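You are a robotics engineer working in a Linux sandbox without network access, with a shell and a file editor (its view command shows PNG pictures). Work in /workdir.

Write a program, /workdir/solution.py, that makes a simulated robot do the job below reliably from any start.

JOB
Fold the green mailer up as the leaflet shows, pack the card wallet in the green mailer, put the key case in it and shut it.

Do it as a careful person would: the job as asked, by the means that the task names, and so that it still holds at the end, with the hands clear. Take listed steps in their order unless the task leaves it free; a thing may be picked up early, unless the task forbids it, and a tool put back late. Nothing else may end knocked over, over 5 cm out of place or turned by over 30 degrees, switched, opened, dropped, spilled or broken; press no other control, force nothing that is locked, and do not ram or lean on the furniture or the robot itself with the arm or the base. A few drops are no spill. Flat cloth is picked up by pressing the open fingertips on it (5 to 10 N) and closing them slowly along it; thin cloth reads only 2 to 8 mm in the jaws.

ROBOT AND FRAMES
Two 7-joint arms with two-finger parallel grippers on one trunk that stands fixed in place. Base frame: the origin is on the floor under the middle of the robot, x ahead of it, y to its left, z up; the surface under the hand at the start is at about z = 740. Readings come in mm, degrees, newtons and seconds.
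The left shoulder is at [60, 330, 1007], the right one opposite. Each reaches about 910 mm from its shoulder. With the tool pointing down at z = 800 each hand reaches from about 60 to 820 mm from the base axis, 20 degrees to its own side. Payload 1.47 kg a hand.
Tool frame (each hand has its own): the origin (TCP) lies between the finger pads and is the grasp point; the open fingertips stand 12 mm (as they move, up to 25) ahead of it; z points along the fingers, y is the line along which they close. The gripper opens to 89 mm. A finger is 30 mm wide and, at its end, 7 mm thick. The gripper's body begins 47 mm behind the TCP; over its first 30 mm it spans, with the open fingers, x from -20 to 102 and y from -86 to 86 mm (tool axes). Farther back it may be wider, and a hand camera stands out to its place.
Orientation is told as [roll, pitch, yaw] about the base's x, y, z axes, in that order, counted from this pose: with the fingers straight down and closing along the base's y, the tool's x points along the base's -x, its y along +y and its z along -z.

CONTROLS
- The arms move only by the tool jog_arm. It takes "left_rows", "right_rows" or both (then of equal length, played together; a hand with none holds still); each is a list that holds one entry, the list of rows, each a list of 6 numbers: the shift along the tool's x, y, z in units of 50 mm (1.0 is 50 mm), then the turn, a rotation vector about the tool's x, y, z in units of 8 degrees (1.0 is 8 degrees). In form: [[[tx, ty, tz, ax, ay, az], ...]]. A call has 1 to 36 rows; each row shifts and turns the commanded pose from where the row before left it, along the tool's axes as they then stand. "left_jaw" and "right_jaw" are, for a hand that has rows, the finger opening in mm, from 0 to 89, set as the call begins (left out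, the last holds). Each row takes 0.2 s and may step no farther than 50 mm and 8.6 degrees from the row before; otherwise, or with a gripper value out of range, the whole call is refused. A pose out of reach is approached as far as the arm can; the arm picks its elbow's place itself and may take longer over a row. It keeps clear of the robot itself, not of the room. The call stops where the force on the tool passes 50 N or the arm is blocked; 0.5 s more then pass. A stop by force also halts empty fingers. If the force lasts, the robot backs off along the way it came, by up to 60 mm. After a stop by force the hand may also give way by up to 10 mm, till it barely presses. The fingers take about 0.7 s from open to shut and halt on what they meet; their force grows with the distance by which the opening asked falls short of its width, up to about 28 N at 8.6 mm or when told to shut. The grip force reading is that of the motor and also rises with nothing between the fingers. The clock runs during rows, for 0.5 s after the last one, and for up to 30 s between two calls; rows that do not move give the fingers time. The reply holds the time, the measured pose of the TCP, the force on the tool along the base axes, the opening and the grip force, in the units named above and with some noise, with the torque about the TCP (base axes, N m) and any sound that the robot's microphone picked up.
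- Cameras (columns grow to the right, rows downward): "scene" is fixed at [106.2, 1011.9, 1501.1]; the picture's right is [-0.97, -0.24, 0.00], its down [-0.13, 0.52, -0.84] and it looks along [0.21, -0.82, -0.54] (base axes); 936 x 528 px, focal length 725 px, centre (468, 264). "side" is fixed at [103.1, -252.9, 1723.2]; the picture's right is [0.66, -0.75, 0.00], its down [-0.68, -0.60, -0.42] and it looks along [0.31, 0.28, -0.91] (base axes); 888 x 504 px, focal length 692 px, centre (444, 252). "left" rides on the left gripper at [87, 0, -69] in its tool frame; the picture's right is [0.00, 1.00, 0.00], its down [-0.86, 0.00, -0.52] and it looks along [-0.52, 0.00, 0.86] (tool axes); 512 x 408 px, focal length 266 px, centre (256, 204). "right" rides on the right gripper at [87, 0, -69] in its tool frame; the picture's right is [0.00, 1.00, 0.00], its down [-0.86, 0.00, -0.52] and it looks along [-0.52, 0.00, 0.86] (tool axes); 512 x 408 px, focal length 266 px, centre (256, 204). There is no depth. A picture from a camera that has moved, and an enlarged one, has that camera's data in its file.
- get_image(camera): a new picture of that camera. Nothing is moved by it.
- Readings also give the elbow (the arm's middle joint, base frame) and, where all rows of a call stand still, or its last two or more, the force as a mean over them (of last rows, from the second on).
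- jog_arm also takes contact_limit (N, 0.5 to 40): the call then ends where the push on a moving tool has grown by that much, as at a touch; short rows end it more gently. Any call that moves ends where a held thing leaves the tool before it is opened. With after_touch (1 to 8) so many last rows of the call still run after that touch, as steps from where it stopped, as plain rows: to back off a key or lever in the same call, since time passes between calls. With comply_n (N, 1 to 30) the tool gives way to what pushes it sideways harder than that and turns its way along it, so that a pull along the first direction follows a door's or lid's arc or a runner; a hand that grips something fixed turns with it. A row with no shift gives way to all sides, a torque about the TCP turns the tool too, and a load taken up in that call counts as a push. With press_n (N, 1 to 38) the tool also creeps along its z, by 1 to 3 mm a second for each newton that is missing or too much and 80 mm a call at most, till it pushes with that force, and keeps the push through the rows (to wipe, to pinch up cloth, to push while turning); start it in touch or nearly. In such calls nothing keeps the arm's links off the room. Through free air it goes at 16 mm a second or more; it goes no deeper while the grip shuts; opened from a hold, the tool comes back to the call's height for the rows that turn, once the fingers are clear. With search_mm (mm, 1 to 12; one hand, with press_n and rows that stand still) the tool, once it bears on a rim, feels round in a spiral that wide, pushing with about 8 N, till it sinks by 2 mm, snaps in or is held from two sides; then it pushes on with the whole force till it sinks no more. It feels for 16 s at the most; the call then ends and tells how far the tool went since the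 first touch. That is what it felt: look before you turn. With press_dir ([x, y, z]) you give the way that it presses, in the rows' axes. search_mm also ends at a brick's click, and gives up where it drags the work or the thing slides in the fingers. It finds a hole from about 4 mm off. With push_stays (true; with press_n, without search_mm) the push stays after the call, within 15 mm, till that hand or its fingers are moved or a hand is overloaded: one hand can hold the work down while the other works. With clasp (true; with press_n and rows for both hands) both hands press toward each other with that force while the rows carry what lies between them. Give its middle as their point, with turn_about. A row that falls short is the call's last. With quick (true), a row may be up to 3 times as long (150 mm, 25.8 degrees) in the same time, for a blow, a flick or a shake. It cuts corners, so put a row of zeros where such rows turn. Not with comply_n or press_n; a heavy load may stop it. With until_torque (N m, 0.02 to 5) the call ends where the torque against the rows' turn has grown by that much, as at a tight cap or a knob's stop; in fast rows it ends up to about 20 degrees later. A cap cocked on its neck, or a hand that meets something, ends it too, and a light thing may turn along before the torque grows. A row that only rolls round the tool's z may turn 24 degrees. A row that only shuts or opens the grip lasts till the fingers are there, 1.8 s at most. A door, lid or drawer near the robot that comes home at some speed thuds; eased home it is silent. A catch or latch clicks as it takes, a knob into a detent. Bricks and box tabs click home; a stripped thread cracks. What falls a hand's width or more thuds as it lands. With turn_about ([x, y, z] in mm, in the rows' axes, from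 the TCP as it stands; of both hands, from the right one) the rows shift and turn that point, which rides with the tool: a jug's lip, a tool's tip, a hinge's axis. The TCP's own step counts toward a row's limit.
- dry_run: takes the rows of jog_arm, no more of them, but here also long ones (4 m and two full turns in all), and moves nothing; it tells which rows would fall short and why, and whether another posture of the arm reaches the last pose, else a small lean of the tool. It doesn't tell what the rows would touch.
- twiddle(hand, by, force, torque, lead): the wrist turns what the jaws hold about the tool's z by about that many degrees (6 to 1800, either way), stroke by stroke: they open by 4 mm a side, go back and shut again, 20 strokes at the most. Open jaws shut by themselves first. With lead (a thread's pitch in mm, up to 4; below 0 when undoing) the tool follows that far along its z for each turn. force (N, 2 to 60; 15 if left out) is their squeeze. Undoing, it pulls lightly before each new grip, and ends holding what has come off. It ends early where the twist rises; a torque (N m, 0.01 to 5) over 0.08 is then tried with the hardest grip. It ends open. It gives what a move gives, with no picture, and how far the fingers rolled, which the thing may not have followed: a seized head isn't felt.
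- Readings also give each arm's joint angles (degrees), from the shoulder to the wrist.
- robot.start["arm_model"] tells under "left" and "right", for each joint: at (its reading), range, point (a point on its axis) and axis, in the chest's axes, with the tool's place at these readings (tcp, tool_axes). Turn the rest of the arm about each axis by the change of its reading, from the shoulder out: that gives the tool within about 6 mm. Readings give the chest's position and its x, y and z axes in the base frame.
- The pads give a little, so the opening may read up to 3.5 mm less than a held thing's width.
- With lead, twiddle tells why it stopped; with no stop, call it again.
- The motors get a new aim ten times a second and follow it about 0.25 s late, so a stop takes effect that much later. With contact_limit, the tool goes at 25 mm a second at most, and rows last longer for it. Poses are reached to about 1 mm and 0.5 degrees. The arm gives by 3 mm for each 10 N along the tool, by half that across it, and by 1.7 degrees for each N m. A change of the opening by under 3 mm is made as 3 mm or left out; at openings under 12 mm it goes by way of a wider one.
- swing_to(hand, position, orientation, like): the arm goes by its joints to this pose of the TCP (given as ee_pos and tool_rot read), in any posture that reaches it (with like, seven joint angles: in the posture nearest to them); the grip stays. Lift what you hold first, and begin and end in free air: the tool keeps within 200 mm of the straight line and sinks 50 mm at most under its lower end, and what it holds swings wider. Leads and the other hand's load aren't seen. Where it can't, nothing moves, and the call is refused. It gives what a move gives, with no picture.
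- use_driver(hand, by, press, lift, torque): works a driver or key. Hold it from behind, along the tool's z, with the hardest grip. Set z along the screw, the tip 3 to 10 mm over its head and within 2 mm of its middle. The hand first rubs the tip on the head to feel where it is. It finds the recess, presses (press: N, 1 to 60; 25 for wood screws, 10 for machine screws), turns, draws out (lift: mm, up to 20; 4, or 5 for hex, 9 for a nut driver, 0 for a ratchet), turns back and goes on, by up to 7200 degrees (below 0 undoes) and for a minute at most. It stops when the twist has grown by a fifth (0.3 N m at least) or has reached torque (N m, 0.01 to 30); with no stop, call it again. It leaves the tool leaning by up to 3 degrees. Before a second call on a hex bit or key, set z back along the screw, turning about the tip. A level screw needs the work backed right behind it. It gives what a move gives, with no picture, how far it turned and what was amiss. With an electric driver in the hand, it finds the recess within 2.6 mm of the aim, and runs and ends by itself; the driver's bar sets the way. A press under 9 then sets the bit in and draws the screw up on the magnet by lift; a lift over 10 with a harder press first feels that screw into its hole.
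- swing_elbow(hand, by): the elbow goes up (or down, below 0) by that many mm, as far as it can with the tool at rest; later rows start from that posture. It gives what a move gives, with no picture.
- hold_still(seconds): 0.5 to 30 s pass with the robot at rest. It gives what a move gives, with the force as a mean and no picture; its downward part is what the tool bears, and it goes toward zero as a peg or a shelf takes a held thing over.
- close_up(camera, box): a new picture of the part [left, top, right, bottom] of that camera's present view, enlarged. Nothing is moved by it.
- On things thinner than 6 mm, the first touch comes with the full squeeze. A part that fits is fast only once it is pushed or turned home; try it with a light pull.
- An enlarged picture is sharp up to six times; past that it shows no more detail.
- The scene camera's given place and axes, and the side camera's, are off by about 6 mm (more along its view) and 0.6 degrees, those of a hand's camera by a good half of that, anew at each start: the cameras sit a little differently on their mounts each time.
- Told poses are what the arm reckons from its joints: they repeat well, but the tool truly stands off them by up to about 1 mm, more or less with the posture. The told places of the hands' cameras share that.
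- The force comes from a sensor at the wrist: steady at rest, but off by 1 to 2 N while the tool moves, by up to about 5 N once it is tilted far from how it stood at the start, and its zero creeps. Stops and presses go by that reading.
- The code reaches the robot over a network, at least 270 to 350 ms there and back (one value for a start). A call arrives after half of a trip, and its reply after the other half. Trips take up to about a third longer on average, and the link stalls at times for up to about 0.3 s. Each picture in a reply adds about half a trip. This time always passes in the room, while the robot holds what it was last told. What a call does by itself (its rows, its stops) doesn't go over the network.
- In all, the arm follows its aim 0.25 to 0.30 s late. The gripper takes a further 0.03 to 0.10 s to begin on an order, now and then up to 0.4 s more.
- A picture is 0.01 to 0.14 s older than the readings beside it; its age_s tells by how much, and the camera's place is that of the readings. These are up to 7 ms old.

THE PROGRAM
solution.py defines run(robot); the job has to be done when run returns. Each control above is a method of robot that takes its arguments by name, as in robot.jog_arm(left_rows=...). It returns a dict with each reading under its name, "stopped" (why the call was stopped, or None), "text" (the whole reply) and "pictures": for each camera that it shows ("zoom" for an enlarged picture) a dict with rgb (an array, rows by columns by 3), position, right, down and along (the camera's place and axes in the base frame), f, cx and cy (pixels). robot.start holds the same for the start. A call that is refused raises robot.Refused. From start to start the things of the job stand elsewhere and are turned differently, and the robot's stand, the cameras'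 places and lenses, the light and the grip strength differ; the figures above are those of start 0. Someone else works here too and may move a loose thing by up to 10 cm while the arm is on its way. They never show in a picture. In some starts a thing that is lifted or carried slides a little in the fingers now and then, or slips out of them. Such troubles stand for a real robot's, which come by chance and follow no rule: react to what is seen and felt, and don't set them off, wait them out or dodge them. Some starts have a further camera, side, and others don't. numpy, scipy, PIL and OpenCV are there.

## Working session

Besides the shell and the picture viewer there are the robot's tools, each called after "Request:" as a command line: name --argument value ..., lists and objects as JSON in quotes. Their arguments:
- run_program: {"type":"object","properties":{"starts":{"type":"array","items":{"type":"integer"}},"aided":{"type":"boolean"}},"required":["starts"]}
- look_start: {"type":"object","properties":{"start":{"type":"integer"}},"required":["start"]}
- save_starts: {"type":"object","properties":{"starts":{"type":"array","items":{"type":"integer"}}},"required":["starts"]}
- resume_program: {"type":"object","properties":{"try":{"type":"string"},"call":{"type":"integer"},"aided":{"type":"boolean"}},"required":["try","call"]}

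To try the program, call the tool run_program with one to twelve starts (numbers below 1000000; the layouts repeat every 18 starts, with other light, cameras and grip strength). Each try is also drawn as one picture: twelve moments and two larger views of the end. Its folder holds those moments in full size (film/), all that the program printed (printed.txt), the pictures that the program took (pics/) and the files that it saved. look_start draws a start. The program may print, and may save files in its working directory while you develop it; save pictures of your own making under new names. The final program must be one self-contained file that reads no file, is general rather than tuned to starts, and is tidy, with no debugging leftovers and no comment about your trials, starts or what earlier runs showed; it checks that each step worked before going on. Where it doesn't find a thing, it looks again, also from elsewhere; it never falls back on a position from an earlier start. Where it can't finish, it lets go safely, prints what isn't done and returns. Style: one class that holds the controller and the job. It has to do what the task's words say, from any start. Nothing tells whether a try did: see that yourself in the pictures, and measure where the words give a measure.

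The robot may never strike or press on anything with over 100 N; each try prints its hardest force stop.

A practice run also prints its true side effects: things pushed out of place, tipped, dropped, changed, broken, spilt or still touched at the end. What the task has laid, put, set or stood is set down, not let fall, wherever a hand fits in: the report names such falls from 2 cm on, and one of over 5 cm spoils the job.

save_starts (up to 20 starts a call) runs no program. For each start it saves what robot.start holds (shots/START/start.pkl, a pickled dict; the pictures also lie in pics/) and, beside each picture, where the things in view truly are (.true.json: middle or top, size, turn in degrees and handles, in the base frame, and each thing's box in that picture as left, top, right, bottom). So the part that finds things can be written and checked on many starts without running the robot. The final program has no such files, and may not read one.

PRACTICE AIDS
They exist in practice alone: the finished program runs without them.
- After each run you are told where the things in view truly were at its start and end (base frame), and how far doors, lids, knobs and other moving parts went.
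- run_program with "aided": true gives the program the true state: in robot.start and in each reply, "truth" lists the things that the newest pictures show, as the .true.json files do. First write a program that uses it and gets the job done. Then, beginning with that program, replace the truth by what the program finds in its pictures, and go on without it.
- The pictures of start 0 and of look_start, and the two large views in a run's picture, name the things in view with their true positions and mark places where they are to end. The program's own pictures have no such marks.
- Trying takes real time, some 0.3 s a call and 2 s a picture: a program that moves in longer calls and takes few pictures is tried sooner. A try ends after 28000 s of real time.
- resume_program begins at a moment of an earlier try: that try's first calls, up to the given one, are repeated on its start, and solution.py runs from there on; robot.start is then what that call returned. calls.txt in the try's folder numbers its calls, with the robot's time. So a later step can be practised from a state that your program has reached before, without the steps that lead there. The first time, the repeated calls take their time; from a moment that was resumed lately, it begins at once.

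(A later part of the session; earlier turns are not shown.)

```bash
cd /workdir && sed -n 1,420p job.py
```

```text
"""Folds the green mailer, packs the card wallet and the key case in it and shuts it.

Creased card springs back, so every panel is bent well past its place and held there while the
other hand holds the mailer.  After each stroke both hand cameras look, and a hinged model of the
mailer is fitted to the pictures: that tells where it lies and whether the stroke worked.

Mailer axes (mm): origin on the table under the middle of the base, u toward the lid, v to the
left, z up.  Strokes are written for the left side and mirrored for the right one.
"""
import itertools
import re

import cv2
import numpy as np
from scipy.spatial.transform import Rotation

TABLE = 740.0
HIGH = 300.0                        # height over the table at which the hands swing
SKIN = 1.5                          # half the thickness of the card
HANDS = {1: "left", -1: "right"}
DOWN = np.diag([-1.0, 1.0, -1.0])   # the tool's axes at zero roll, pitch and yaw
UP = np.array([0.0, 0.0, 1.0])
# width, length and thickness; hue and its spread
ITEMS = {"card wallet": ((58, 96, 16), (22, 11)), "key case": ((42, 88, 16), (-4, 13))}


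def vec(*parts):
    return np.array(parts, float)


def unit(a):
    return a / np.linalg.norm(a)


def cos(degrees):
    return np.cos(np.radians(degrees))


def sin(degrees):
    return np.sin(np.radians(degrees))


def turn(axis, degrees):
    return Rotation.from_euler(axis, degrees, degrees=True).as_matrix()


def spin(vector):
    return Rotation.from_rotvec(vector).as_matrix()


def arc(a, b):
    """Rotation vector of the shortest turn from direction a to direction b."""
    axis = np.cross(a, b)
    size = np.linalg.norm(axis)
    return axis / max(size, 1e-9) * np.arctan2(size, a @ b)


def tool(lean_u=0, lean_v=0, heading=180):
    """Axes of a tool that points down, its top leaning toward u and v, its camera toward heading."""
    along = -vec(np.tan(np.radians(lean_u)), np.tan(np.radians(lean_v)), 1)
    return spin(arc(-UP, along)) @ turn("z", heading - 180) @ DOWN


def ahead(jaw):
    """How far the fingertips stand ahead of the TCP at this opening."""
    return np.interp(jaw, [0, 20, 40, 60, 75, 89], [24.3, 24.9, 24.1, 21.0, 16.9, 12.0])


def droop(axes, jaw=0):
    """How far the lowest corner of the fingertips lies under their middle."""
    return 15 * abs(axes[2, 0]) + (jaw / 2 + 5.3) * abs(axes[2, 1])


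def corner(axes, normal):
    """Where the shut fingertips first meet a face with this normal, from their middle."""
    return -axes[:, :2] @ (vec(15, 5.3) * np.tanh(normal @ axes[:, :2] / 0.15))


def above(pose, height):
    return pose[0] + height * UP, pose[1]


def blank():
    """The panels: parent, a point of the crease, its direction, and the outline on the flat blank."""
    def whole(half):
        return half + [(u, -v) for u, v in half[::-1]]

    panels = {
        "base": (None, None, None, whole([(54, 90.7), (-54, 90.7)])),
        "front": ("base", (-54, 0), (0, 1), whole(
            [(-54, 87.2), (-111, 87.2), (-111, 11.5), (-106, 10.3), (-101.5, 6), (-100, 0.1)])),
        "back": ("base", (54, 0), (0, -1), whole([(112.1, 87.2), (54, 87.2)])),
        "lid": ("back", (112.1, 0), (0, -1), whole([(216.8, 79.2), (112.1, 79.2)])),
        "tuck": ("lid", (216.8, 0), (0, -1), whole(
            [(270, 55), (268.5, 63), (264, 70), (257, 74.5), (249, 76), (216.8, 76)])),
    }
    ear = [(57, 87.2), (57, 135), (60, 139), (94, 139), (108, 113), (109.5, 87.2)]
    wing = [(115, 79.2), (116.5, 88), (122, 99), (131, 109), (145, 120), (163, 130), (194, 129.5), (211, 79.2)]
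    for side in HANDS:
        for name, parent, outline in (
                ("front ear", "front", [(-u, v) for u, v in ear]),
                ("back ear", "back", ear),
                ("wing", "lid", wing),
                ("outer", "base", [(-55.5, 90.7), (-55.5, 148.8), (55.5, 148.8), (55.5, 90.7)]),
                ("top", ("outer", side), [(-50.5, 148.8), (-50.5, 155.5), (50.5, 155.5), (50.5, 148.8)]),
                ("inner", ("top", side), [(-50.5, 155.5), (-47.5, 213), (47.5, 213), (50.5, 155.5)])):
            panels[name, side] = (parent, (0, side * outline[0][1]), (side, 0), [(u, side * v) for u, v in outline])
    return panels


PANELS = blank()
# what the pictures are asked: where the mailer lies, its creases' angles, the hand cameras' errors
PLACE = ["x", "y", "heading"]
CREASES = list(PANELS)[1:]
MOUNTS = list(itertools.product(HANDS.values(), range(6)))


class MailerJob:
    """The controller and the job.  A stroke that goes wrong raises RuntimeError."""

    def __init__(self, robot):
        self.robot = robot
        self.now = robot.start
        self.aim = {hand: self.pose(hand) for hand in HANDS.values()}
        self.side = 1
        self.state = dict.fromkeys([*PLACE, *CREASES, *MOUNTS], 0.0)
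        self.carrying = False
        self.looking = False
        self.heard = ""
        self.clicked = set()
        self.chart, self.marks = self.draw_blank()

    # ------------------------------------------------------------------ frames

    @property
    def own(self):
        return HANDS[self.side]

    @property
    def other(self):
        return HANDS[-self.side]

    @property
    def axes(self):
        """The mailer's axes in the base frame, mirrored for work on the right side."""
        return turn("z", self.state["heading"]) * vec(1, self.side, 1)

    @property
    def origin(self):
        return vec(self.state["x"], self.state["y"], TABLE)

    @property
    def lid(self):
        """The lid's angle to the table: 90 upright, 180 shut."""
        return self.state["back"] + self.state["lid"]

    def at(self, point, axes, jaw=0, part=(0, 0)):
        """The TCP pose that puts the fingertips (or a part of them, in tool x and y) on a mailer point."""
        tcp = vec(*point) - axes @ vec(*part, ahead(jaw))
        return self.origin + self.axes @ tcp, self.axes @ axes * vec(1, self.side, 1)

    def pose(self, hand):
        return vec(*self.now[hand + "_ee_pos"]), turn("xyz", self.now[hand + "_tool_rot"]) @ DOWN

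    def tip(self, hand):
        """Where the fingertips are, in mailer axes."""
        point, axes = self.pose(hand)
        return (point + axes[:, 2] * ahead(self.now[hand + "_width"]) - self.origin) @ self.axes

    # ------------------------------------------------------------------ arm model

    def chain(self, hand, joints):
        """For rows of joint angles: the TCPs, the tools' axes, and the joints' points and axes."""
        model, chest = self.robot.start["arm_model"][hand], self.robot.start
        frame = np.tile(np.transpose(chest["chest axes"]), (len(joints), 1, 1))
        shift = np.tile(chest["chest position"], (len(joints), 1))
        points, axes = [], []
        for angle, point, axis in zip((joints - model["at"]).T, model["point"], model["axis"]):
            points.append(frame @ point + shift)
            axes.append(frame @ unit(vec(*axis)))
            frame = frame @ spin(np.outer(np.radians(angle), unit(vec(*axis))))
            shift = points[-1] - frame @ point
        return (frame @ model["tcp"] + shift, frame @ np.transpose(model["tool_axes"]),
                np.stack(points, 1), np.stack(axes, 1))

    def follow(self, hand, joints, pose, rounds, limits=None):
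        """Moves rows of joint angles toward a pose by the least change, as the arm does."""
        for _ in range(rounds):
            tcp, frame, points, axes = self.chain(hand, joints)
            twist = Rotation.from_matrix(pose[1] @ frame.transpose(0, 2, 1)).as_rotvec()
            miss = np.c_[(pose[0] - tcp) / 200, twist]
            lever = np.concatenate([np.cross(axes, tcp[:, None] - points) / 200, axes], 2)
            square = lever.transpose(0, 2, 1) @ lever + 1e-3 * np.eye(6)
            step = np.degrees(lever @ np.linalg.solve(square, miss[..., None]))[..., 0]
            joints = joints + step * 25 / np.abs(step).max(1, keepdims=True).clip(25)
            if limits is not None:
                joints[:, ::2] = (joints[:, ::2] + 180) % 360 - 180
                joints = joints.clip(*limits)
        return joints, np.abs(miss).max(1), points[:, 3]

    def posture(self, hand, poses):
        """The cost and the joint angles of the best posture in which to begin a run of poses."""
        low, high = np.transpose(self.robot.start["arm_model"][hand]["range"])
        seeds = np.random.default_rng(0).uniform(
            [-90, -60, -90, 60, -170, -60, -170], [90, 90, 90, 160, 170, 120, 170], (240, 7))
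        joints, miss, _ = self.follow(hand, seeds, poses[0], 22, (low, high))
        first = joints = joints[miss < 0.004]
        if not len(first):
            return np.inf, self.now[hand + "_joint angles"]
        outward = 1 if hand == "left" else -1
        worst = np.zeros((4, len(first)))
        for pose in poses[:1] + self.path(hand, poses[1:], 60, 15, poses[0]):
            before = joints
            joints, miss, elbow = self.follow(hand, joints, pose, 4)
            worst = np.maximum(worst, [16 - np.minimum(joints - low, high - joints).min(1),
                                       (miss - 0.006) * 1000,
                                       np.maximum(1050 - elbow[:, 2], 260 - outward * elbow[:, 1]) / 8,
                                       (np.abs(joints - before).max(1) - 40) * 0.3])
        cost = worst.sum(0) + 6 * (first[:, 5] < 0)
        travel = np.abs(first - self.now[hand + "_joint angles"]).max(1) + np.abs(first[:, 2])
        best = np.argmin(cost + 0.01 * travel)
        return cost[best], first[best]

    def give(self, hand, force):
        """How far the arm's springs let the fingertips give to a force."""
        tcp, frame, points, axes = (a[0] for a in self.chain(hand, np.array([self.now[hand + "_joint angles"]])))
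        lever = np.cross(axes, tcp + frame[:, 2] * ahead(0) - points)
        return (lever @ force / vec(115, 115, 77, 77, 77, 62, 62) / 1e4) @ lever + 0.12 * UP * force

    # ------------------------------------------------------------------ motion

    def line(self, hand, a, b, step, twist):
        """Poses from a to b.  A wide turn takes the way round that the wrist allows."""
        vector = Rotation.from_matrix(a[1].T @ b[1]).as_rotvec()
        length, angle = np.linalg.norm(b[0] - a[0]), np.degrees(np.linalg.norm(vector))
        if angle <= 30:
            count = int(max(length / step, angle / twist) + 0.999) or 1
            return [(a[0] + (b[0] - a[0]) * k / count, a[1] @ spin(vector * k / count)) for k in range(1, count + 1)]
        outward = 1 if hand == "left" else -1
        ends = []
        for point, axes in a, b:
            tilt = arc(-UP, axes[:, 2])
            level = spin(-tilt) @ axes @ DOWN
            wrist = point - 170 * axes[:, 2] - vec(60, 330 * outward, 0)
            least = outward * np.degrees(np.arctan2(wrist[1], wrist[0])) - 35
            yaw = outward * np.degrees(np.arctan2(level[1, 0], level[0, 0]))
            ends.append(np.r_[point, np.degrees(tilt), outward * ((yaw - least) % 360 + least)])
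        count = int(max(length / step, 1.05 * np.linalg.norm((ends[1] - ends[0])[3:]) / twist)) + 1
        return [(x[:3], spin(np.radians(x[3:6])) @ turn("z", x[6]) @ DOWN) for x in np.linspace(*ends, count + 1)[1:]]

    def path(self, hand, poses, step=30, twist=7.5, start=None):
        stops = [start or self.aim[hand], *poses]
        return [pose for a, b in zip(stops, poses) for pose in self.line(hand, a, b, step, twist)]

    def settle(self, *hands):
        for hand in hands or HANDS.values():
            self.aim[hand] = self.pose(hand)

    def play(self, paths, jaw=None, still=0, **options):
        """Runs the hands through their poses, one a row, and then lets them stand for some rows."""
        while still or any(paths.values()):
            count = max(map(len, paths.values())) + still
            paths = {hand: (poses + ([self.aim[hand]] + poses)[-1:] * count)[:count] for hand, poses in paths.items()}
            orders, done, still = {}, min(count, 36), 0
            for hand, poses in paths.items():
                orders[hand + "_rows"] = [[
                    [*map(float, (b[0] - a[0]) @ a[1] / 50),
                     *map(float, Rotation.from_matrix(a[1].T @ b[1]).as_rotvec(degrees=True) / 8)]
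                    for a, b in zip([self.aim[hand]] + poses, poses[:done])]]
                if jaw is not None:
                    orders[hand + "_jaw"] = float(jaw)
            self.now = self.robot.jog_arm(**orders, **options)
            self.heard += " ".join(re.findall(r"heard:.*", self.now["text"]))
            self.aim.update({hand: poses[done - 1] for hand, poses in paths.items()})
            why = self.now["stopped"] or ("out of reach" if "out of reach" in self.now["text"] else "")
            if why or options:
                self.settle(*paths)
            if "left the tool" in why and not self.carrying:      # card that only brushed the fingers
                row = int((re.findall(r"row (\d+)", why) or [1])[0]) - 1
                paths = {hand: self.path(hand, poses[row:], 50, 8.5) for hand, poses in paths.items()}
            elif why and "contact_limit" in options and "left the tool" not in why:
                return
            elif why:
                raise RuntimeError(why)
            else:
                paths = {hand: poses[done:] for hand, poses in paths.items()}

    def move(self, hand, *poses, step=30, **options):
        self.play({hand: self.path(hand, poses, step)}, **options)

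    def grip(self, hand, jaw, still=4):
        self.play({hand: []}, jaw, still)
        return self.now[hand + "_width"]

    def wait(self, seconds):
        self.now = self.robot.hold_still(seconds=seconds)

    def over(self, hand, pose, height=200, jaw=0):
        self.move(hand, above(pose, TABLE + height - pose[0][2]), step=40, jaw=jaw)

    def press(self, hand, poses, force, direction, still=0):
        """Runs through poses while pushing, and keeps the push."""
        way = [*map(float, direction @ self.aim[hand][1])]
        self.play({hand: poses}, still=still, press_n=float(force), press_dir=way, push_stays=True)

    def load(self, hand, force, slack):
        """Shifts the aim till the fingertips push with about this force (mailer axes)."""
        for attempt in range(2):
            missing = self.axes @ force + self.now.get(hand + "_mean force", self.now[hand + "_wrist_force"])
            if attempt and np.linalg.norm(missing) < slack:
                return
            shift = self.give(hand, missing)
            point, axes = self.aim[hand]
            self.move(hand, (point + shift * min(1, 16 / np.linalg.norm(shift)), axes), step=8, still=3)

    def pin(self, hand, pose, force=30, brace=(0, 0)):
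        """Presses the mailer down with fingertips that just reach it at this pose."""
        self.move(hand, above(pose, 8))
        self.move(hand, above(pose, -1), step=4)
        sag = self.give(hand, -UP)
        way = unit(sag / -sag[2] * vec(0.5, 0.5, 1) + 0.2 * self.axes @ vec(*brace, 0))
        point, axes = self.aim[hand]
        self.press(hand, [(point + way * force * 0.35 * k / 3, axes) for k in (1, 2, 3)], -force * way[2], way, 6)

    def on_card(self, u, v, axes, jaw=0):
        return self.at((u, v, 2 * SKIN + droop(axes, jaw)), axes, jaw)

    def hover(self, hand, pose):
        """A pose high over this one, on the hand's own side of the mailer and within easy reach."""
        outward = 1 if hand == "left" else -1
        y = self.state["y"] + outward * max(outward * (pose[0][1] - self.state["y"]), 160)
        point = vec(pose[0][0], y, TABLE + HIGH)
        reach = (point - 200 * pose[1][:, 2] - vec(60, 330 * outward, 0)) * vec(1, 1, 0)
        return point - unit(reach) * max(0, np.linalg.norm(reach) - 580), pose[1]

    def swing(self, hand, pose, joints=None):
        if joints is None:
            joints = self.posture(hand, [pose])[1]
        angles = Rotation.from_matrix(pose[1] @ DOWN).as_euler("xyz", degrees=True)
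        self.now = self.robot.swing_to(hand=hand, position=[*map(float, pose[0])],
                                       orientation=[*map(float, angles)], like=[*map(float, joints)])
        self.settle(hand)

    def prepare(self, plan, sides=None):
        """Swings the hands to postures that suit a stroke.  plan() gives its poses for each hand."""
        choices = []
        for self.side in sides or [self.side]:
            runs = {hand: [self.hover(hand, poses[0]), *poses] for hand, poses in plan().items()}
            starts = [(hand, poses[0], *self.posture(hand, poses)) for hand, poses in runs.items()]
            choices.append((sum(start[2] for start in starts) + 3 * len(choices), self.side, starts))
            if choices[0][0] < 3:
                break
        _, self.side, starts = min(choices, key=lambda choice: choice[0])
        self.looking = False
        for hand, pose, _, joints in starts:
            self.swing(hand, pose, joints)

    def withdraw(self):
        """Lets go, and takes the hands up and apart."""
        self.carrying = False
        for hand in HANDS.values():
            self.settle(hand)
            if self.tip(hand)[2] < 220 and 1.5 < self.now[hand + "_width"] < 20:
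                self.grip(hand, 26)
        for _ in range(3):
            low = [hand for hand in HANDS.values() if self.aim[hand][0][2] < TABLE + HIGH - 25]
            paths = {}
            for hand in low:
                point, axes = self.aim[hand]
                top = vec(*point[:2], max(point[2], TABLE + 240)), axes
                paths[hand] = self.path(hand, [top, self.hover(hand, top)], 40)
            try:
                self.play(paths)
            except RuntimeError as trouble:
                print("on the way up:", trouble)
            self.settle()

    # ------------------------------------------------------------------ seeing

    @staticmethod
    def draw_blank():
        """A chart of the flat blank (panel numbers, four cells a mm), and marks along the panels' edges:
        panel, u, v, z, the edge's direction, and on a crease the side to which its round bulges."""
        chart = np.zeros((2400, 2400), np.uint8)
        for number, (*_, outline) in enumerate(PANELS.values(), 1):
            cv2.fillPoly(chart, [np.int32(np.round(4 * np.fliplr(outline) + 1200))], number)
        marks = []
        for number, (*_, outline) in enumerate(PANELS.values()):
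            for a, b in zip(np.array(outline), np.roll(outline, -1, 0)):
                count, way = int(np.linalg.norm(b - a) / 4), unit(b - a)
                for point in np.linspace(a, b, 2 * count + 1)[1::2]:
                    crease = all(chart[tuple(np.int32(4 * point + k * vec(way[1], -way[0]) + 1200))] for k in (-3, 3))
                    marks += [(number, *point, 0 if crease else k * SKIN, *way, 0, k * crease) for k in (-1, 1)]
        return chart, np.array(marks)

    @staticmethod
    def frames(state):
        """For each panel the turn and the shift that take it from the flat blank to the base frame."""
        frames = {"base": (turn("z", state["heading"]), vec(state["x"], state["y"], TABLE + SKIN))}
        for name in CREASES:
            parent, point, way, _ = PANELS[name]
            axes, shift = frames[parent]
            fold, point = spin(np.radians(state[name]) * vec(*way, 0)), vec(*point, 0)
            frames[name] = axes @ fold, shift + axes @ (point - fold @ point)
        return [np.array(column) for column in zip(*frames.values())]

    def view(self, camera, picture):
        """Adds white-balanced colours, greenness and a mask of the hand's own fingers to a picture."""
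        rgb = picture["rgb"].astype(np.float32)
        grey = (np.ptp(rgb, axis=2) < 0.3 * rgb.max(2)) & (rgb.min(2) > 50) & (rgb.max(2) < 250)
        if grey.sum() > 500:
            cast = np.median(rgb[grey] / rgb[grey].mean(1, keepdims=True), 0)
            rgb /= cast.astype(np.float32)
        rgb = cv2.GaussianBlur(rgb, (0, 0), 0.7)
        green = rgb[..., 1] - (rgb[..., 0] + rgb[..., 2]) / 2
        rows = (np.arange(len(rgb))[:, None] - picture["cy"]) / picture["f"]
        fingers = (camera in HANDS.values()) & (rows > 0.12) & (rgb.max(2) < 70) & (green < 8)
        return dict(picture, camera=camera, rgb=rgb, green=green,
                    card=((green / (rgb.sum(2) + 30) - 0.02) / 0.07).clip(0, 1),
                    free=1 - cv2.dilate(np.float32(fingers), np.ones((5, 5))))
```

```bash
cd /workdir && sed -n 420,790p job.py
```

```text
                    free=1 - cv2.dilate(np.float32(fingers), np.ones((5, 5))))

    def snap(self, camera, zoom=False):
        """A new picture, if asked enlarged to the mailer."""
        if zoom:
            whole = self.robot.start["pictures"][camera]
            point, axes = self.pose(camera)
            lens = dict(whole, camera=camera, position=point + axes @ vec(87, 0, -69), right=axes[:, 1],
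                        down=axes @ vec(-0.856, 0, -0.516), along=axes @ vec(-0.516, 0, 0.856))
            pixels = self.project(lens, self.state, self.edges(self.state, self.marks))[0]
            size = vec(*whole["rgb"].shape[1::-1])
            half = size / 2 * min(1, ((np.ptp(pixels, axis=0) + 50) / size).max())
            middle = ((pixels.min(0) + pixels.max(0)) / 2).clip(half, size - half)
            self.now = self.robot.close_up(camera=camera, box=[*map(int, np.r_[middle - half, middle + half])])
        else:
            self.now = self.robot.get_image(camera=camera)
        return self.view(camera, self.now["pictures"]["zoom" if zoom else camera])

    @staticmethod
    def lens(view, state):
        """The camera's place and axes, with the errors of its mount taken out."""
        errors = vec(*[state.get((view["camera"], k), 0) for k in range(6)])
        axes = np.array([view["right"], view["down"], view["along"]])
        return view["position"] + errors[:3] @ axes, spin(errors[3:] / 500) @ axes

    def project(self, view, state, points):
        place, axes = self.lens(view, state)
        local = (points - place) @ axes.T
        depth = local[..., 2].clip(1)
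        return view["f"] * local[..., :2] / depth[..., None] + (view["cx"], view["cy"]), depth

    @staticmethod
    def sample(image, pixels):
        return cv2.remap(image, np.float32(pixels - 0.5), None, cv2.INTER_LINEAR)

    def edges(self, state, marks, along=0.0):
        axes, shifts = (column[np.int32(marks[:, 0])] for column in self.frames(state))
        return np.einsum("nij,nj->ni", axes, marks[:, 1:4] + along * marks[:, 4:7]) + shifts

    def cast(self, view, state, pixels):
        """Whether the model shows a green face (not a cut edge) at these pixels, and how far off it is."""
        place, axes = self.lens(view, state)
        rays = np.c_[(pixels - (view["cx"], view["cy"])) / view["f"], np.ones(len(pixels))] @ axes
        green, depth = np.zeros(len(rays), bool), np.full(len(rays), np.inf)
        for number, (panel, shift) in enumerate(zip(*self.frames(state)), 1):
            start, way = (place - shift) @ panel, panel.T @ rays.T + 1e-9
            for face in -1, 1:
                far = (face * np.sign(start[2]) * SKIN - start[2]) / way[2]
                u, v = np.int32((4 * (start[:2, None] + far * way[:2]) + 1200.5).clip(0, 2399))
                hit = (self.chart[u, v] == number) & (far > 0) & (far < depth)
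                green[hit], depth[hit] = face > 0, far[hit]
        return green, depth

    def scan(self, views, choices, cell):
        """Takes the choice of values under which the model covers most green and least else."""
        grids = []
        for view in views:
            gap = max(2, cell * view["f"] / max(400, view["position"][2] - TABLE))
            rows, columns = view["green"].shape
            pixels = np.stack(np.meshgrid(np.arange(1, columns, gap), np.arange(1, rows, gap)), -1)
            worth = (self.sample(view["card"], pixels) - 0.6) * self.sample(view["free"], pixels)
            grids.append((view, pixels.reshape(-1, 2), worth.ravel()))

        def cover(values):
            state = {**self.state, **dict(zip(choices, values))}
            return sum(worth[self.cast(view, state, pixels)[0]].sum() for view, pixels, worth in grids)

        self.state.update(zip(choices, max(itertools.product(*choices.values()), key=cover)))

    def match(self, view, reach):
        """The marks that bound green in this view, their outward normals, and the nearest such edges
        in the picture: their pixels, and how clear they are."""
        pixels, depth = self.project(view, self.state, self.edges(self.state, self.marks))
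        way = self.project(view, self.state, self.edges(self.state, self.marks, 1.0))[0] - pixels
        normals = way[:, ::-1] * (1, -1) / np.linalg.norm(way, axis=1, keepdims=True).clip(1e-6)
        bulge = normals * (self.marks[:, 7] * SKIN * view["f"] / depth)[:, None]
        (green_a, depth_a), (green_b, depth_b) = (
            self.cast(view, self.state, pixels + bulge + k * normals) for k in (1, -1))
        outward = np.where(self.marks[:, 7] != 0, self.marks[:, 7], green_b * 1.0 - green_a)
        seen = np.where(self.marks[:, 7] != 0, np.isinf(np.where(outward > 0, depth_a, depth_b)), outward != 0)
        seen &= np.minimum(depth_a, depth_b) > depth - 6
        seen &= self.sample(view["free"], pixels[None])[0] > 0.99
        if not seen.any():
            return None
        normals, pixels, bulge = (normals * outward[:, None])[seen], pixels[seen], bulge[seen]
        span = int(reach * view["f"] / np.median(depth)) + 1
        steps = np.arange(-span - 2, span + 3)
        line = (pixels + bulge)[:, None] + steps[:, None] * normals[:, None]
        green, card = self.sample(view["green"], line), self.sample(view["card"], line)
        drop = (green[:, 1:-3] - green[:, 3:-1]).clip(0)
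        gate = card[:, :-4] * (1 - card[:, 4:].clip(0, 0.8)) * (self.sample(view["free"], line).min(1) > 0.99)[:, None]
        clear = gate * drop / (green[:, :-4].clip(0) + 10)
        best = (clear * np.exp(-(steps[2:-2] / span) ** 2)).argmax(1)
        weights = drop * (np.abs(np.arange(drop.shape[1]) - best[:, None]) <= 2) + 1e-6
        offsets = weights @ steps[2:-2] / weights.sum(1)
        return self.marks[seen], normals, pixels + offsets[:, None] * normals, clear[np.arange(len(best)), best]

    def misses(self, view, state, marks, normals, found):
        pixels, depth = self.project(view, state, self.edges(state, marks))
        return ((pixels - found) * normals).sum(1) * depth / view["f"]

    def fit(self, views, names, reaches):
        """Draws the model's edges onto the pictures'.  Returns the share of them that agree."""
        start, share = vec(*[self.state[name] for name in names]), 0
        firmness = vec(*[0.15 if name in MOUNTS else 0.05 if name in CREASES else 0.001 for name in names])
        for reach in reaches:
            matches = [(view, found) for view in views for found in [self.match(view, reach)] if found]
            if not matches:
                return 0

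            def misses():
                return np.concatenate([self.misses(view, self.state, *found[:3]) for view, found in matches])

            miss, slopes = misses(), []
            for name in names:
                self.state[name] += 0.1
                slopes.append((misses() - miss) / 0.1)
                self.state[name] -= 0.1
            slopes, now = np.array(slopes), vec(*[self.state[name] for name in names])
            clear = np.concatenate([found[3] for _, found in matches]) > 0.1
            step = np.zeros(len(names))
            for scale in reach / 2, reach / 3, reach / 4:
                weights = clear / (1 + ((miss + step @ slopes) / scale) ** 2)
                step = -np.linalg.solve(slopes * weights @ slopes.T + np.diag(firmness),
                                        slopes @ (weights * miss) + firmness * (now - start))
            self.state.update(zip(names, now + step))
            share = np.mean(clear & (np.abs(miss + step @ slopes) < 1.5))
        return share

    def search(self, views, span, twist):
        """Looks for the mailer this far round its last place."""
        for count, shrink in (7, 1), (3, 6), (3, 12), (3, 24):
            self.scan(views, {name: self.state[name] + np.linspace(-size, size, count) / shrink
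                              for name, size in zip(PLACE, (span, span, twist))}, max(5, 14 / shrink))

    def watch(self, hand, place, target, heading=180):
        """Swings a hand's camera to a place from which it sees a target clear of the fingers."""
        axes = tool(0, 0, heading)
        axes = spin(arc(axes @ vec(-sin(41), 0, cos(41)), target - place)) @ axes
        self.swing(hand, (place - axes @ vec(87, 0, -69), axes))

    def take_posts(self, forward=-70, heading=180):
        for side, hand in HANDS.items():
            self.watch(hand, self.origin + vec(forward, 195 * side, 400),
                       self.origin + 50 * self.axes[:, 0] + 30 * UP, heading)
        self.wait(0.5)
        self.looking = True

    def survey(self):
        """Finds the flat blank, and from views of it from both ends the errors of the hand cameras."""
        views = [self.view(*entry) for entry in self.robot.start["pictures"].items()]
        self.state["x"], self.state["y"] = (self.aim["left"][0] + self.aim["right"][0])[:2] / 2
        for _ in range(3):
            self.search(views, 240, 75)
            self.search(views, 60, 20)
            views = []
            for post in (230, 0), (-70, 180):
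                self.take_posts(*post)
                views += [self.snap(hand) for hand in HANDS.values()]
            self.fit(views, PLACE, (25, 15, 10))
            if self.fit(views, PLACE + MOUNTS, (10, 6, 4, 3, 2.5, 2.5)) > 0.6:
                return
            self.state.update(dict.fromkeys(MOUNTS, 0.0))
            views.append(self.snap("scene"))
        raise RuntimeError("the flat mailer was not found")

    def look(self, expected):
        """Measures the mailer anew after a stroke that should have set these creases to these angles."""
        if not self.looking:
            self.take_posts()
        ranges = {name: np.linspace(self.state[name], angle, 4) for name, angle in expected.items()}
        self.state.update(expected)
        for zoom in True, False, False:
            views = [self.snap(hand, zoom) for hand in HANDS.values()]
            if not zoom:
                self.search(views, 120, 45)
            self.scan(views, ranges, 6)
            self.fit(views, PLACE, (16, 10, 6, 4))
            for name in expected:
                self.scan(views, {name: self.state[name] + np.arange(-21, 22, 3)}, 3)
            loose = [name for name in CREASES if name in expected or name in ("front", "back", "lid", "tuck")]
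            if self.fit(views, PLACE + loose, (6, 4, 3, 2.5)) > 0.55:
                return
        raise RuntimeError("the mailer was not recognised")

    def glance(self, hand):
        """Takes up a small shift of the mailer with one camera."""
        if self.fit([self.snap(hand, True)], PLACE, (10, 6, 3, 2.5)) < 0.35:
            raise RuntimeError("the mailer is not where it was")

    def spot(self, name, view, floor=0):
        """The middle of an item and the direction across it, if this view shows all of it."""
        (width, length, thick), (hue, spread) = ITEMS[name]
        steps = np.arange(-500, 500, 1.5)
        points = self.origin + np.stack(np.meshgrid(steps, steps, [floor + thick / 2], indexing="ij"), -1)[:, :, 0]
        flat = cv2.cvtColor(self.sample(view["rgb"], self.project(view, self.state, points)[0]), cv2.COLOR_RGB2HSV)
        mask = (np.abs((flat[..., 0] - hue + 180) % 360 - 180) < spread) & (flat[..., 1] > 0.5) & (flat[..., 2] > 25)
        mask = cv2.morphologyEx(np.uint8(mask), cv2.MORPH_CLOSE, np.ones((3, 3)))
        mask = cv2.morphologyEx(mask, cv2.MORPH_OPEN, np.ones((3, 3)))
        for outline in cv2.findContours(mask, cv2.RETR_EXTERNAL, cv2.CHAIN_APPROX_NONE)[0]:
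            corners = 1.5 * cv2.boxPoints(cv2.minAreaRect(outline))[:, ::-1] - 500
            across, along = sorted(np.diff(corners[:3], axis=0), key=np.linalg.norm)
            size = np.linalg.norm([across, along], axis=1)
            if (np.abs(size - (width + 5, length + 5)) < 13).all() and 2.25 * cv2.contourArea(outline) > 0.75 * size.prod():
                return self.origin + vec(*corners.mean(0), floor + thick / 2), np.degrees(np.arctan2(across[1], across[0]))
        return None

    def find(self, name):
        """Looks for an item from where the cameras are, and then over other parts of the table."""
        for camera in *HANDS.values(), "scene":
            found = self.spot(name, self.snap(camera))
            if found:
                return found
        for forward, (side, hand) in itertools.product((130, -40), HANDS.items()):
            target = self.origin + vec(forward, 260 * side, 0)
            self.watch(hand, target + vec(-160, 0, 440), target)
            self.looking = False
            found = self.spot(name, self.snap(hand))
            if found:
                return found
        raise RuntimeError(f"the {name} was not found")

    # ------------------------------------------------------------------ front and back wall

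    def front_poses(self):
        return self.on_card(28, -30, tool(28, 15, 0)), lambda u, z: self.at((u, -30, z), tool())

    def start_front(self):
        self.prepare(lambda: {self.other: [self.front_poses()[1](*p) for p in ((-135, 0), (-10, 40))],
                              self.own: [self.front_poses()[0]]}, (1, -1))
        holder, pusher = self.front_poses()
        self.over(self.other, pusher(-136, 0), 80)
        self.over(self.own, holder)
        self.pin(self.own, holder, brace=(-1, 0))
        return self.other, pusher

    def lift_front(self):
        """Nothing gets under flat card, so a finger presses on its edge and lifts it by friction."""
        hand, pusher = self.start_front()
        self.move(hand, *[pusher(u, z) for u, z in (
            (-136, 14), (-135, 8), (-135, 5), (-134, 3), (-134, 1), (-133, 0), (-131, -1), (-128, -1))], step=25)
        self.press(hand, [self.aim[hand]] * 10, 16, self.axes[:, 0])
        point, axes = self.aim[hand]
        angles = np.r_[np.zeros(5), np.linspace(1, 16, 14), np.linspace(19, 46, 12)]
        self.press(hand, [(point + self.axes @ vec(57 - 57 * cos(a), 0, 57 * sin(a)), axes) for a in angles],
                   16, self.axes[:, 0], 5)
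        self.move(hand, pusher(-125, 62), pusher(-145, 60))

    def crease_front(self):
        hand, pusher = self.start_front()

        def behind(a):
            lag = np.interp(a, [15, 60, 100], [10, 12, 14])
            if a <= 90:
                return pusher(-54 - 57 * cos(a) - SKIN * sin(a) - lag, max(2, 57 * sin(a) - 14))
            return pusher(-54 - 45 * cos(a) - SKIN * sin(a) - lag, SKIN + 45 * sin(a) - SKIN * cos(a))

        def upon(a):
            return pusher(-59 - 57 * cos(a), SKIN + 57 * sin(a) - SKIN * cos(a))

        self.move(hand, pusher(-140, 12), step=20)
        self.move(hand, pusher(-138, 2), behind(15), step=6)
        self.move(hand, *map(behind, np.linspace(18, 130, 30)), still=2)
        self.move(hand, upon(132), upon(140), upon(150), step=3, still=2)
        self.wait(12)
        self.move(hand, upon(140), upon(125), pusher(-45, 70), pusher(-75, 90), step=8)

    def start_back(self, plan, brace=(0, 0)):
        def holder():
            return self.on_card(10, 40, tool(-20, -25))

        self.prepare(lambda: {self.own: plan(), self.other: [holder()]})
        self.over(self.own, plan()[0], 80)
        self.over(self.other, holder())
        self.pin(self.other, holder(), 27, brace)

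    def lift_lid(self):
        """Lifts the lid by friction, at the slanting front edge of a wing."""
        normal = vec(0.945, 0.327, 0)

        def beside(gap, z):
            return self.at(vec(202, 106, z) + gap * normal, tool(0, 0, 199))

        self.start_back(lambda: [beside(25, 0), above(beside(-15, 0), 70)], normal[:2])
        self.move(self.own, beside(22, 10), step=20)
        self.move(self.own, beside(20, -1.5), beside(12, -2), step=5, still=3)
        self.load(self.own, -10 * normal - 2 * UP, 2)
        point, axes = self.aim[self.own]
        self.move(self.own, *[(point + self.axes @ vec(90 * cos(a) - 90, 0, 97 * sin(a)), axes)
                              for a in np.linspace(2, 44, 20)], still=2)
        self.move(self.own, beside(25, 70))

    def raise_back(self):
        """Pushes the lid up in the notch between wing and tuck flap; the back wall follows."""
        axes = tool(0, 40)

        def notch(back):
            lid = back + np.interp(back, [0, 10, 25, 45, 85], [15, 27, 33, 35, 31])
            return self.at((69 + 58 * cos(back) + 96 * cos(lid), 83, 58 * sin(back) + 96 * sin(lid) - 20), axes)

        self.start_back(lambda: [self.at((236, 100, 5), axes), notch(0), notch(76)], (0.945, 0.327))
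        self.move(self.own, self.at((236, 100, 16), axes), step=20)
        self.move(self.own, self.at((236, 100, 5), axes), self.at((232, 83, 5), axes), notch(0), step=8, still=2)
        self.move(self.own, *map(notch, np.r_[np.linspace(1.5, 15, 10), np.linspace(18.5, 76, 20)]), still=2)
        self.move(self.own, notch(65), notch(55), self.at((190, 130, 130), axes), step=20)

    def sweep_back(self):
        """Sweeps lid and back wall forward over the base by the tuck flap's edge."""
        def edge(a):
            radius, drop = (214, 20) if a <= 90 else (194, 0)
            return self.at((70.5 + radius * cos(a), -20, SKIN + radius * sin(a) - drop), tool(0, 15, 0))

        def holder():
            return self.on_card(0, -165, tool(0, -20, -90), 70)

        self.prepare(lambda: {self.own: [edge(40), edge(90), edge(150)], self.other: [holder()]})
        self.over(self.other, holder(), jaw=70)
        self.pin(self.other, holder())
        self.over(self.own, edge(40), 230)
        self.move(self.own, *map(edge, range(40, 151, 5)), step=20, still=2)
        self.wait(5)
        self.move(self.own, *map(edge, range(150, 69, -10)), step=35)

    def crease_back(self):
        """Bends the back wall far over.  The holding hand stops the lid, which so comes to lean back."""
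        def wall(a):
            point = (54 + 48 * cos(a) + SKIN * sin(a), 10, SKIN + 48 * sin(a) - SKIN * cos(a))
            return self.at(point, tool(np.interp(a, [80, 130], [18, 25]), 15, 0), part=(-15, 0))

        def holder():
            return self.on_card(-20, 10, tool(-14, -10))

        self.prepare(lambda: {self.own: [wall(60), wall(150)], self.other: [holder()]})
        self.over(self.other, holder())
        self.pin(self.other, holder())
        behind = self.at((147, 10, 42), tool(12, 15, 0))
        self.over(self.own, behind, 250)
        self.move(self.own, behind, step=25)
        self.move(self.own, *map(wall, range(65, 141, 5)), step=8, still=2)
        self.move(self.own, wall(150), wall(160), step=4, still=2)
        self.load(self.own, vec(-5, 0, -13), 1.2)
        self.wait(12)
        self.move(self.own, *map(wall, range(150, 69, -10)), step=12)
        self.move(self.own, self.at((170, 10, 50), tool(15, 15, 0)), self.at((175, 10, 240), tool(0, 0, 0)))

    # ------------------------------------------------------------------ ears and side walls

    def fold_ears(self):
        """Sweeps this side's ears far inward, low down so that their walls are not pulled over."""
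        def ear(end, a):
            back = end > 0
            axes = tool(end * np.interp(a, [0, 40, 120], (6, -3, -7) if back else (10, 0, -6)),
                        np.interp(a, [60, 140], (42, 40) if back else (38, 30)), 182)
            radius = np.interp(a, [80, 100, 125, 150], (44, 22, 25, 38) if back else (44, 42, 42, 42))
            normal = vec(end * cos(a), sin(a), 0)
            point = vec(end * (54 - radius * sin(a)), 87.2 + radius * cos(a), 0) + SKIN * normal - corner(axes, normal)
            return self.at((*point[:2], 8 + droop(axes)), axes)

        ends = [end for end, name in ((-1, "front ear"), (1, "back ear")) if self.state[name, self.side] < 78]
        holder = self.on_card(-8, -35, tool(-4, -10, 248))
        self.prepare(lambda: {self.own: [ear(end, a) for end in ends for a in (-40, 150)], self.other: [holder]})
        self.over(self.other, holder)
        self.pin(self.other, holder)
        for end in ends:
            point, axes = ear(end, -40)
            out = self.axes @ vec(end / 2, 1, 0)
            self.over(self.own, (point + 35 * out, axes), 130)
            self.move(self.own, (point + 25 * out + 25 * UP, axes), (point + 10 * out, axes), (point, axes))
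            self.move(self.own, *[ear(end, a) for a in range(-35, 156, 5)], still=2)
            self.wait(10)
            point, axes = self.aim[self.own]
```

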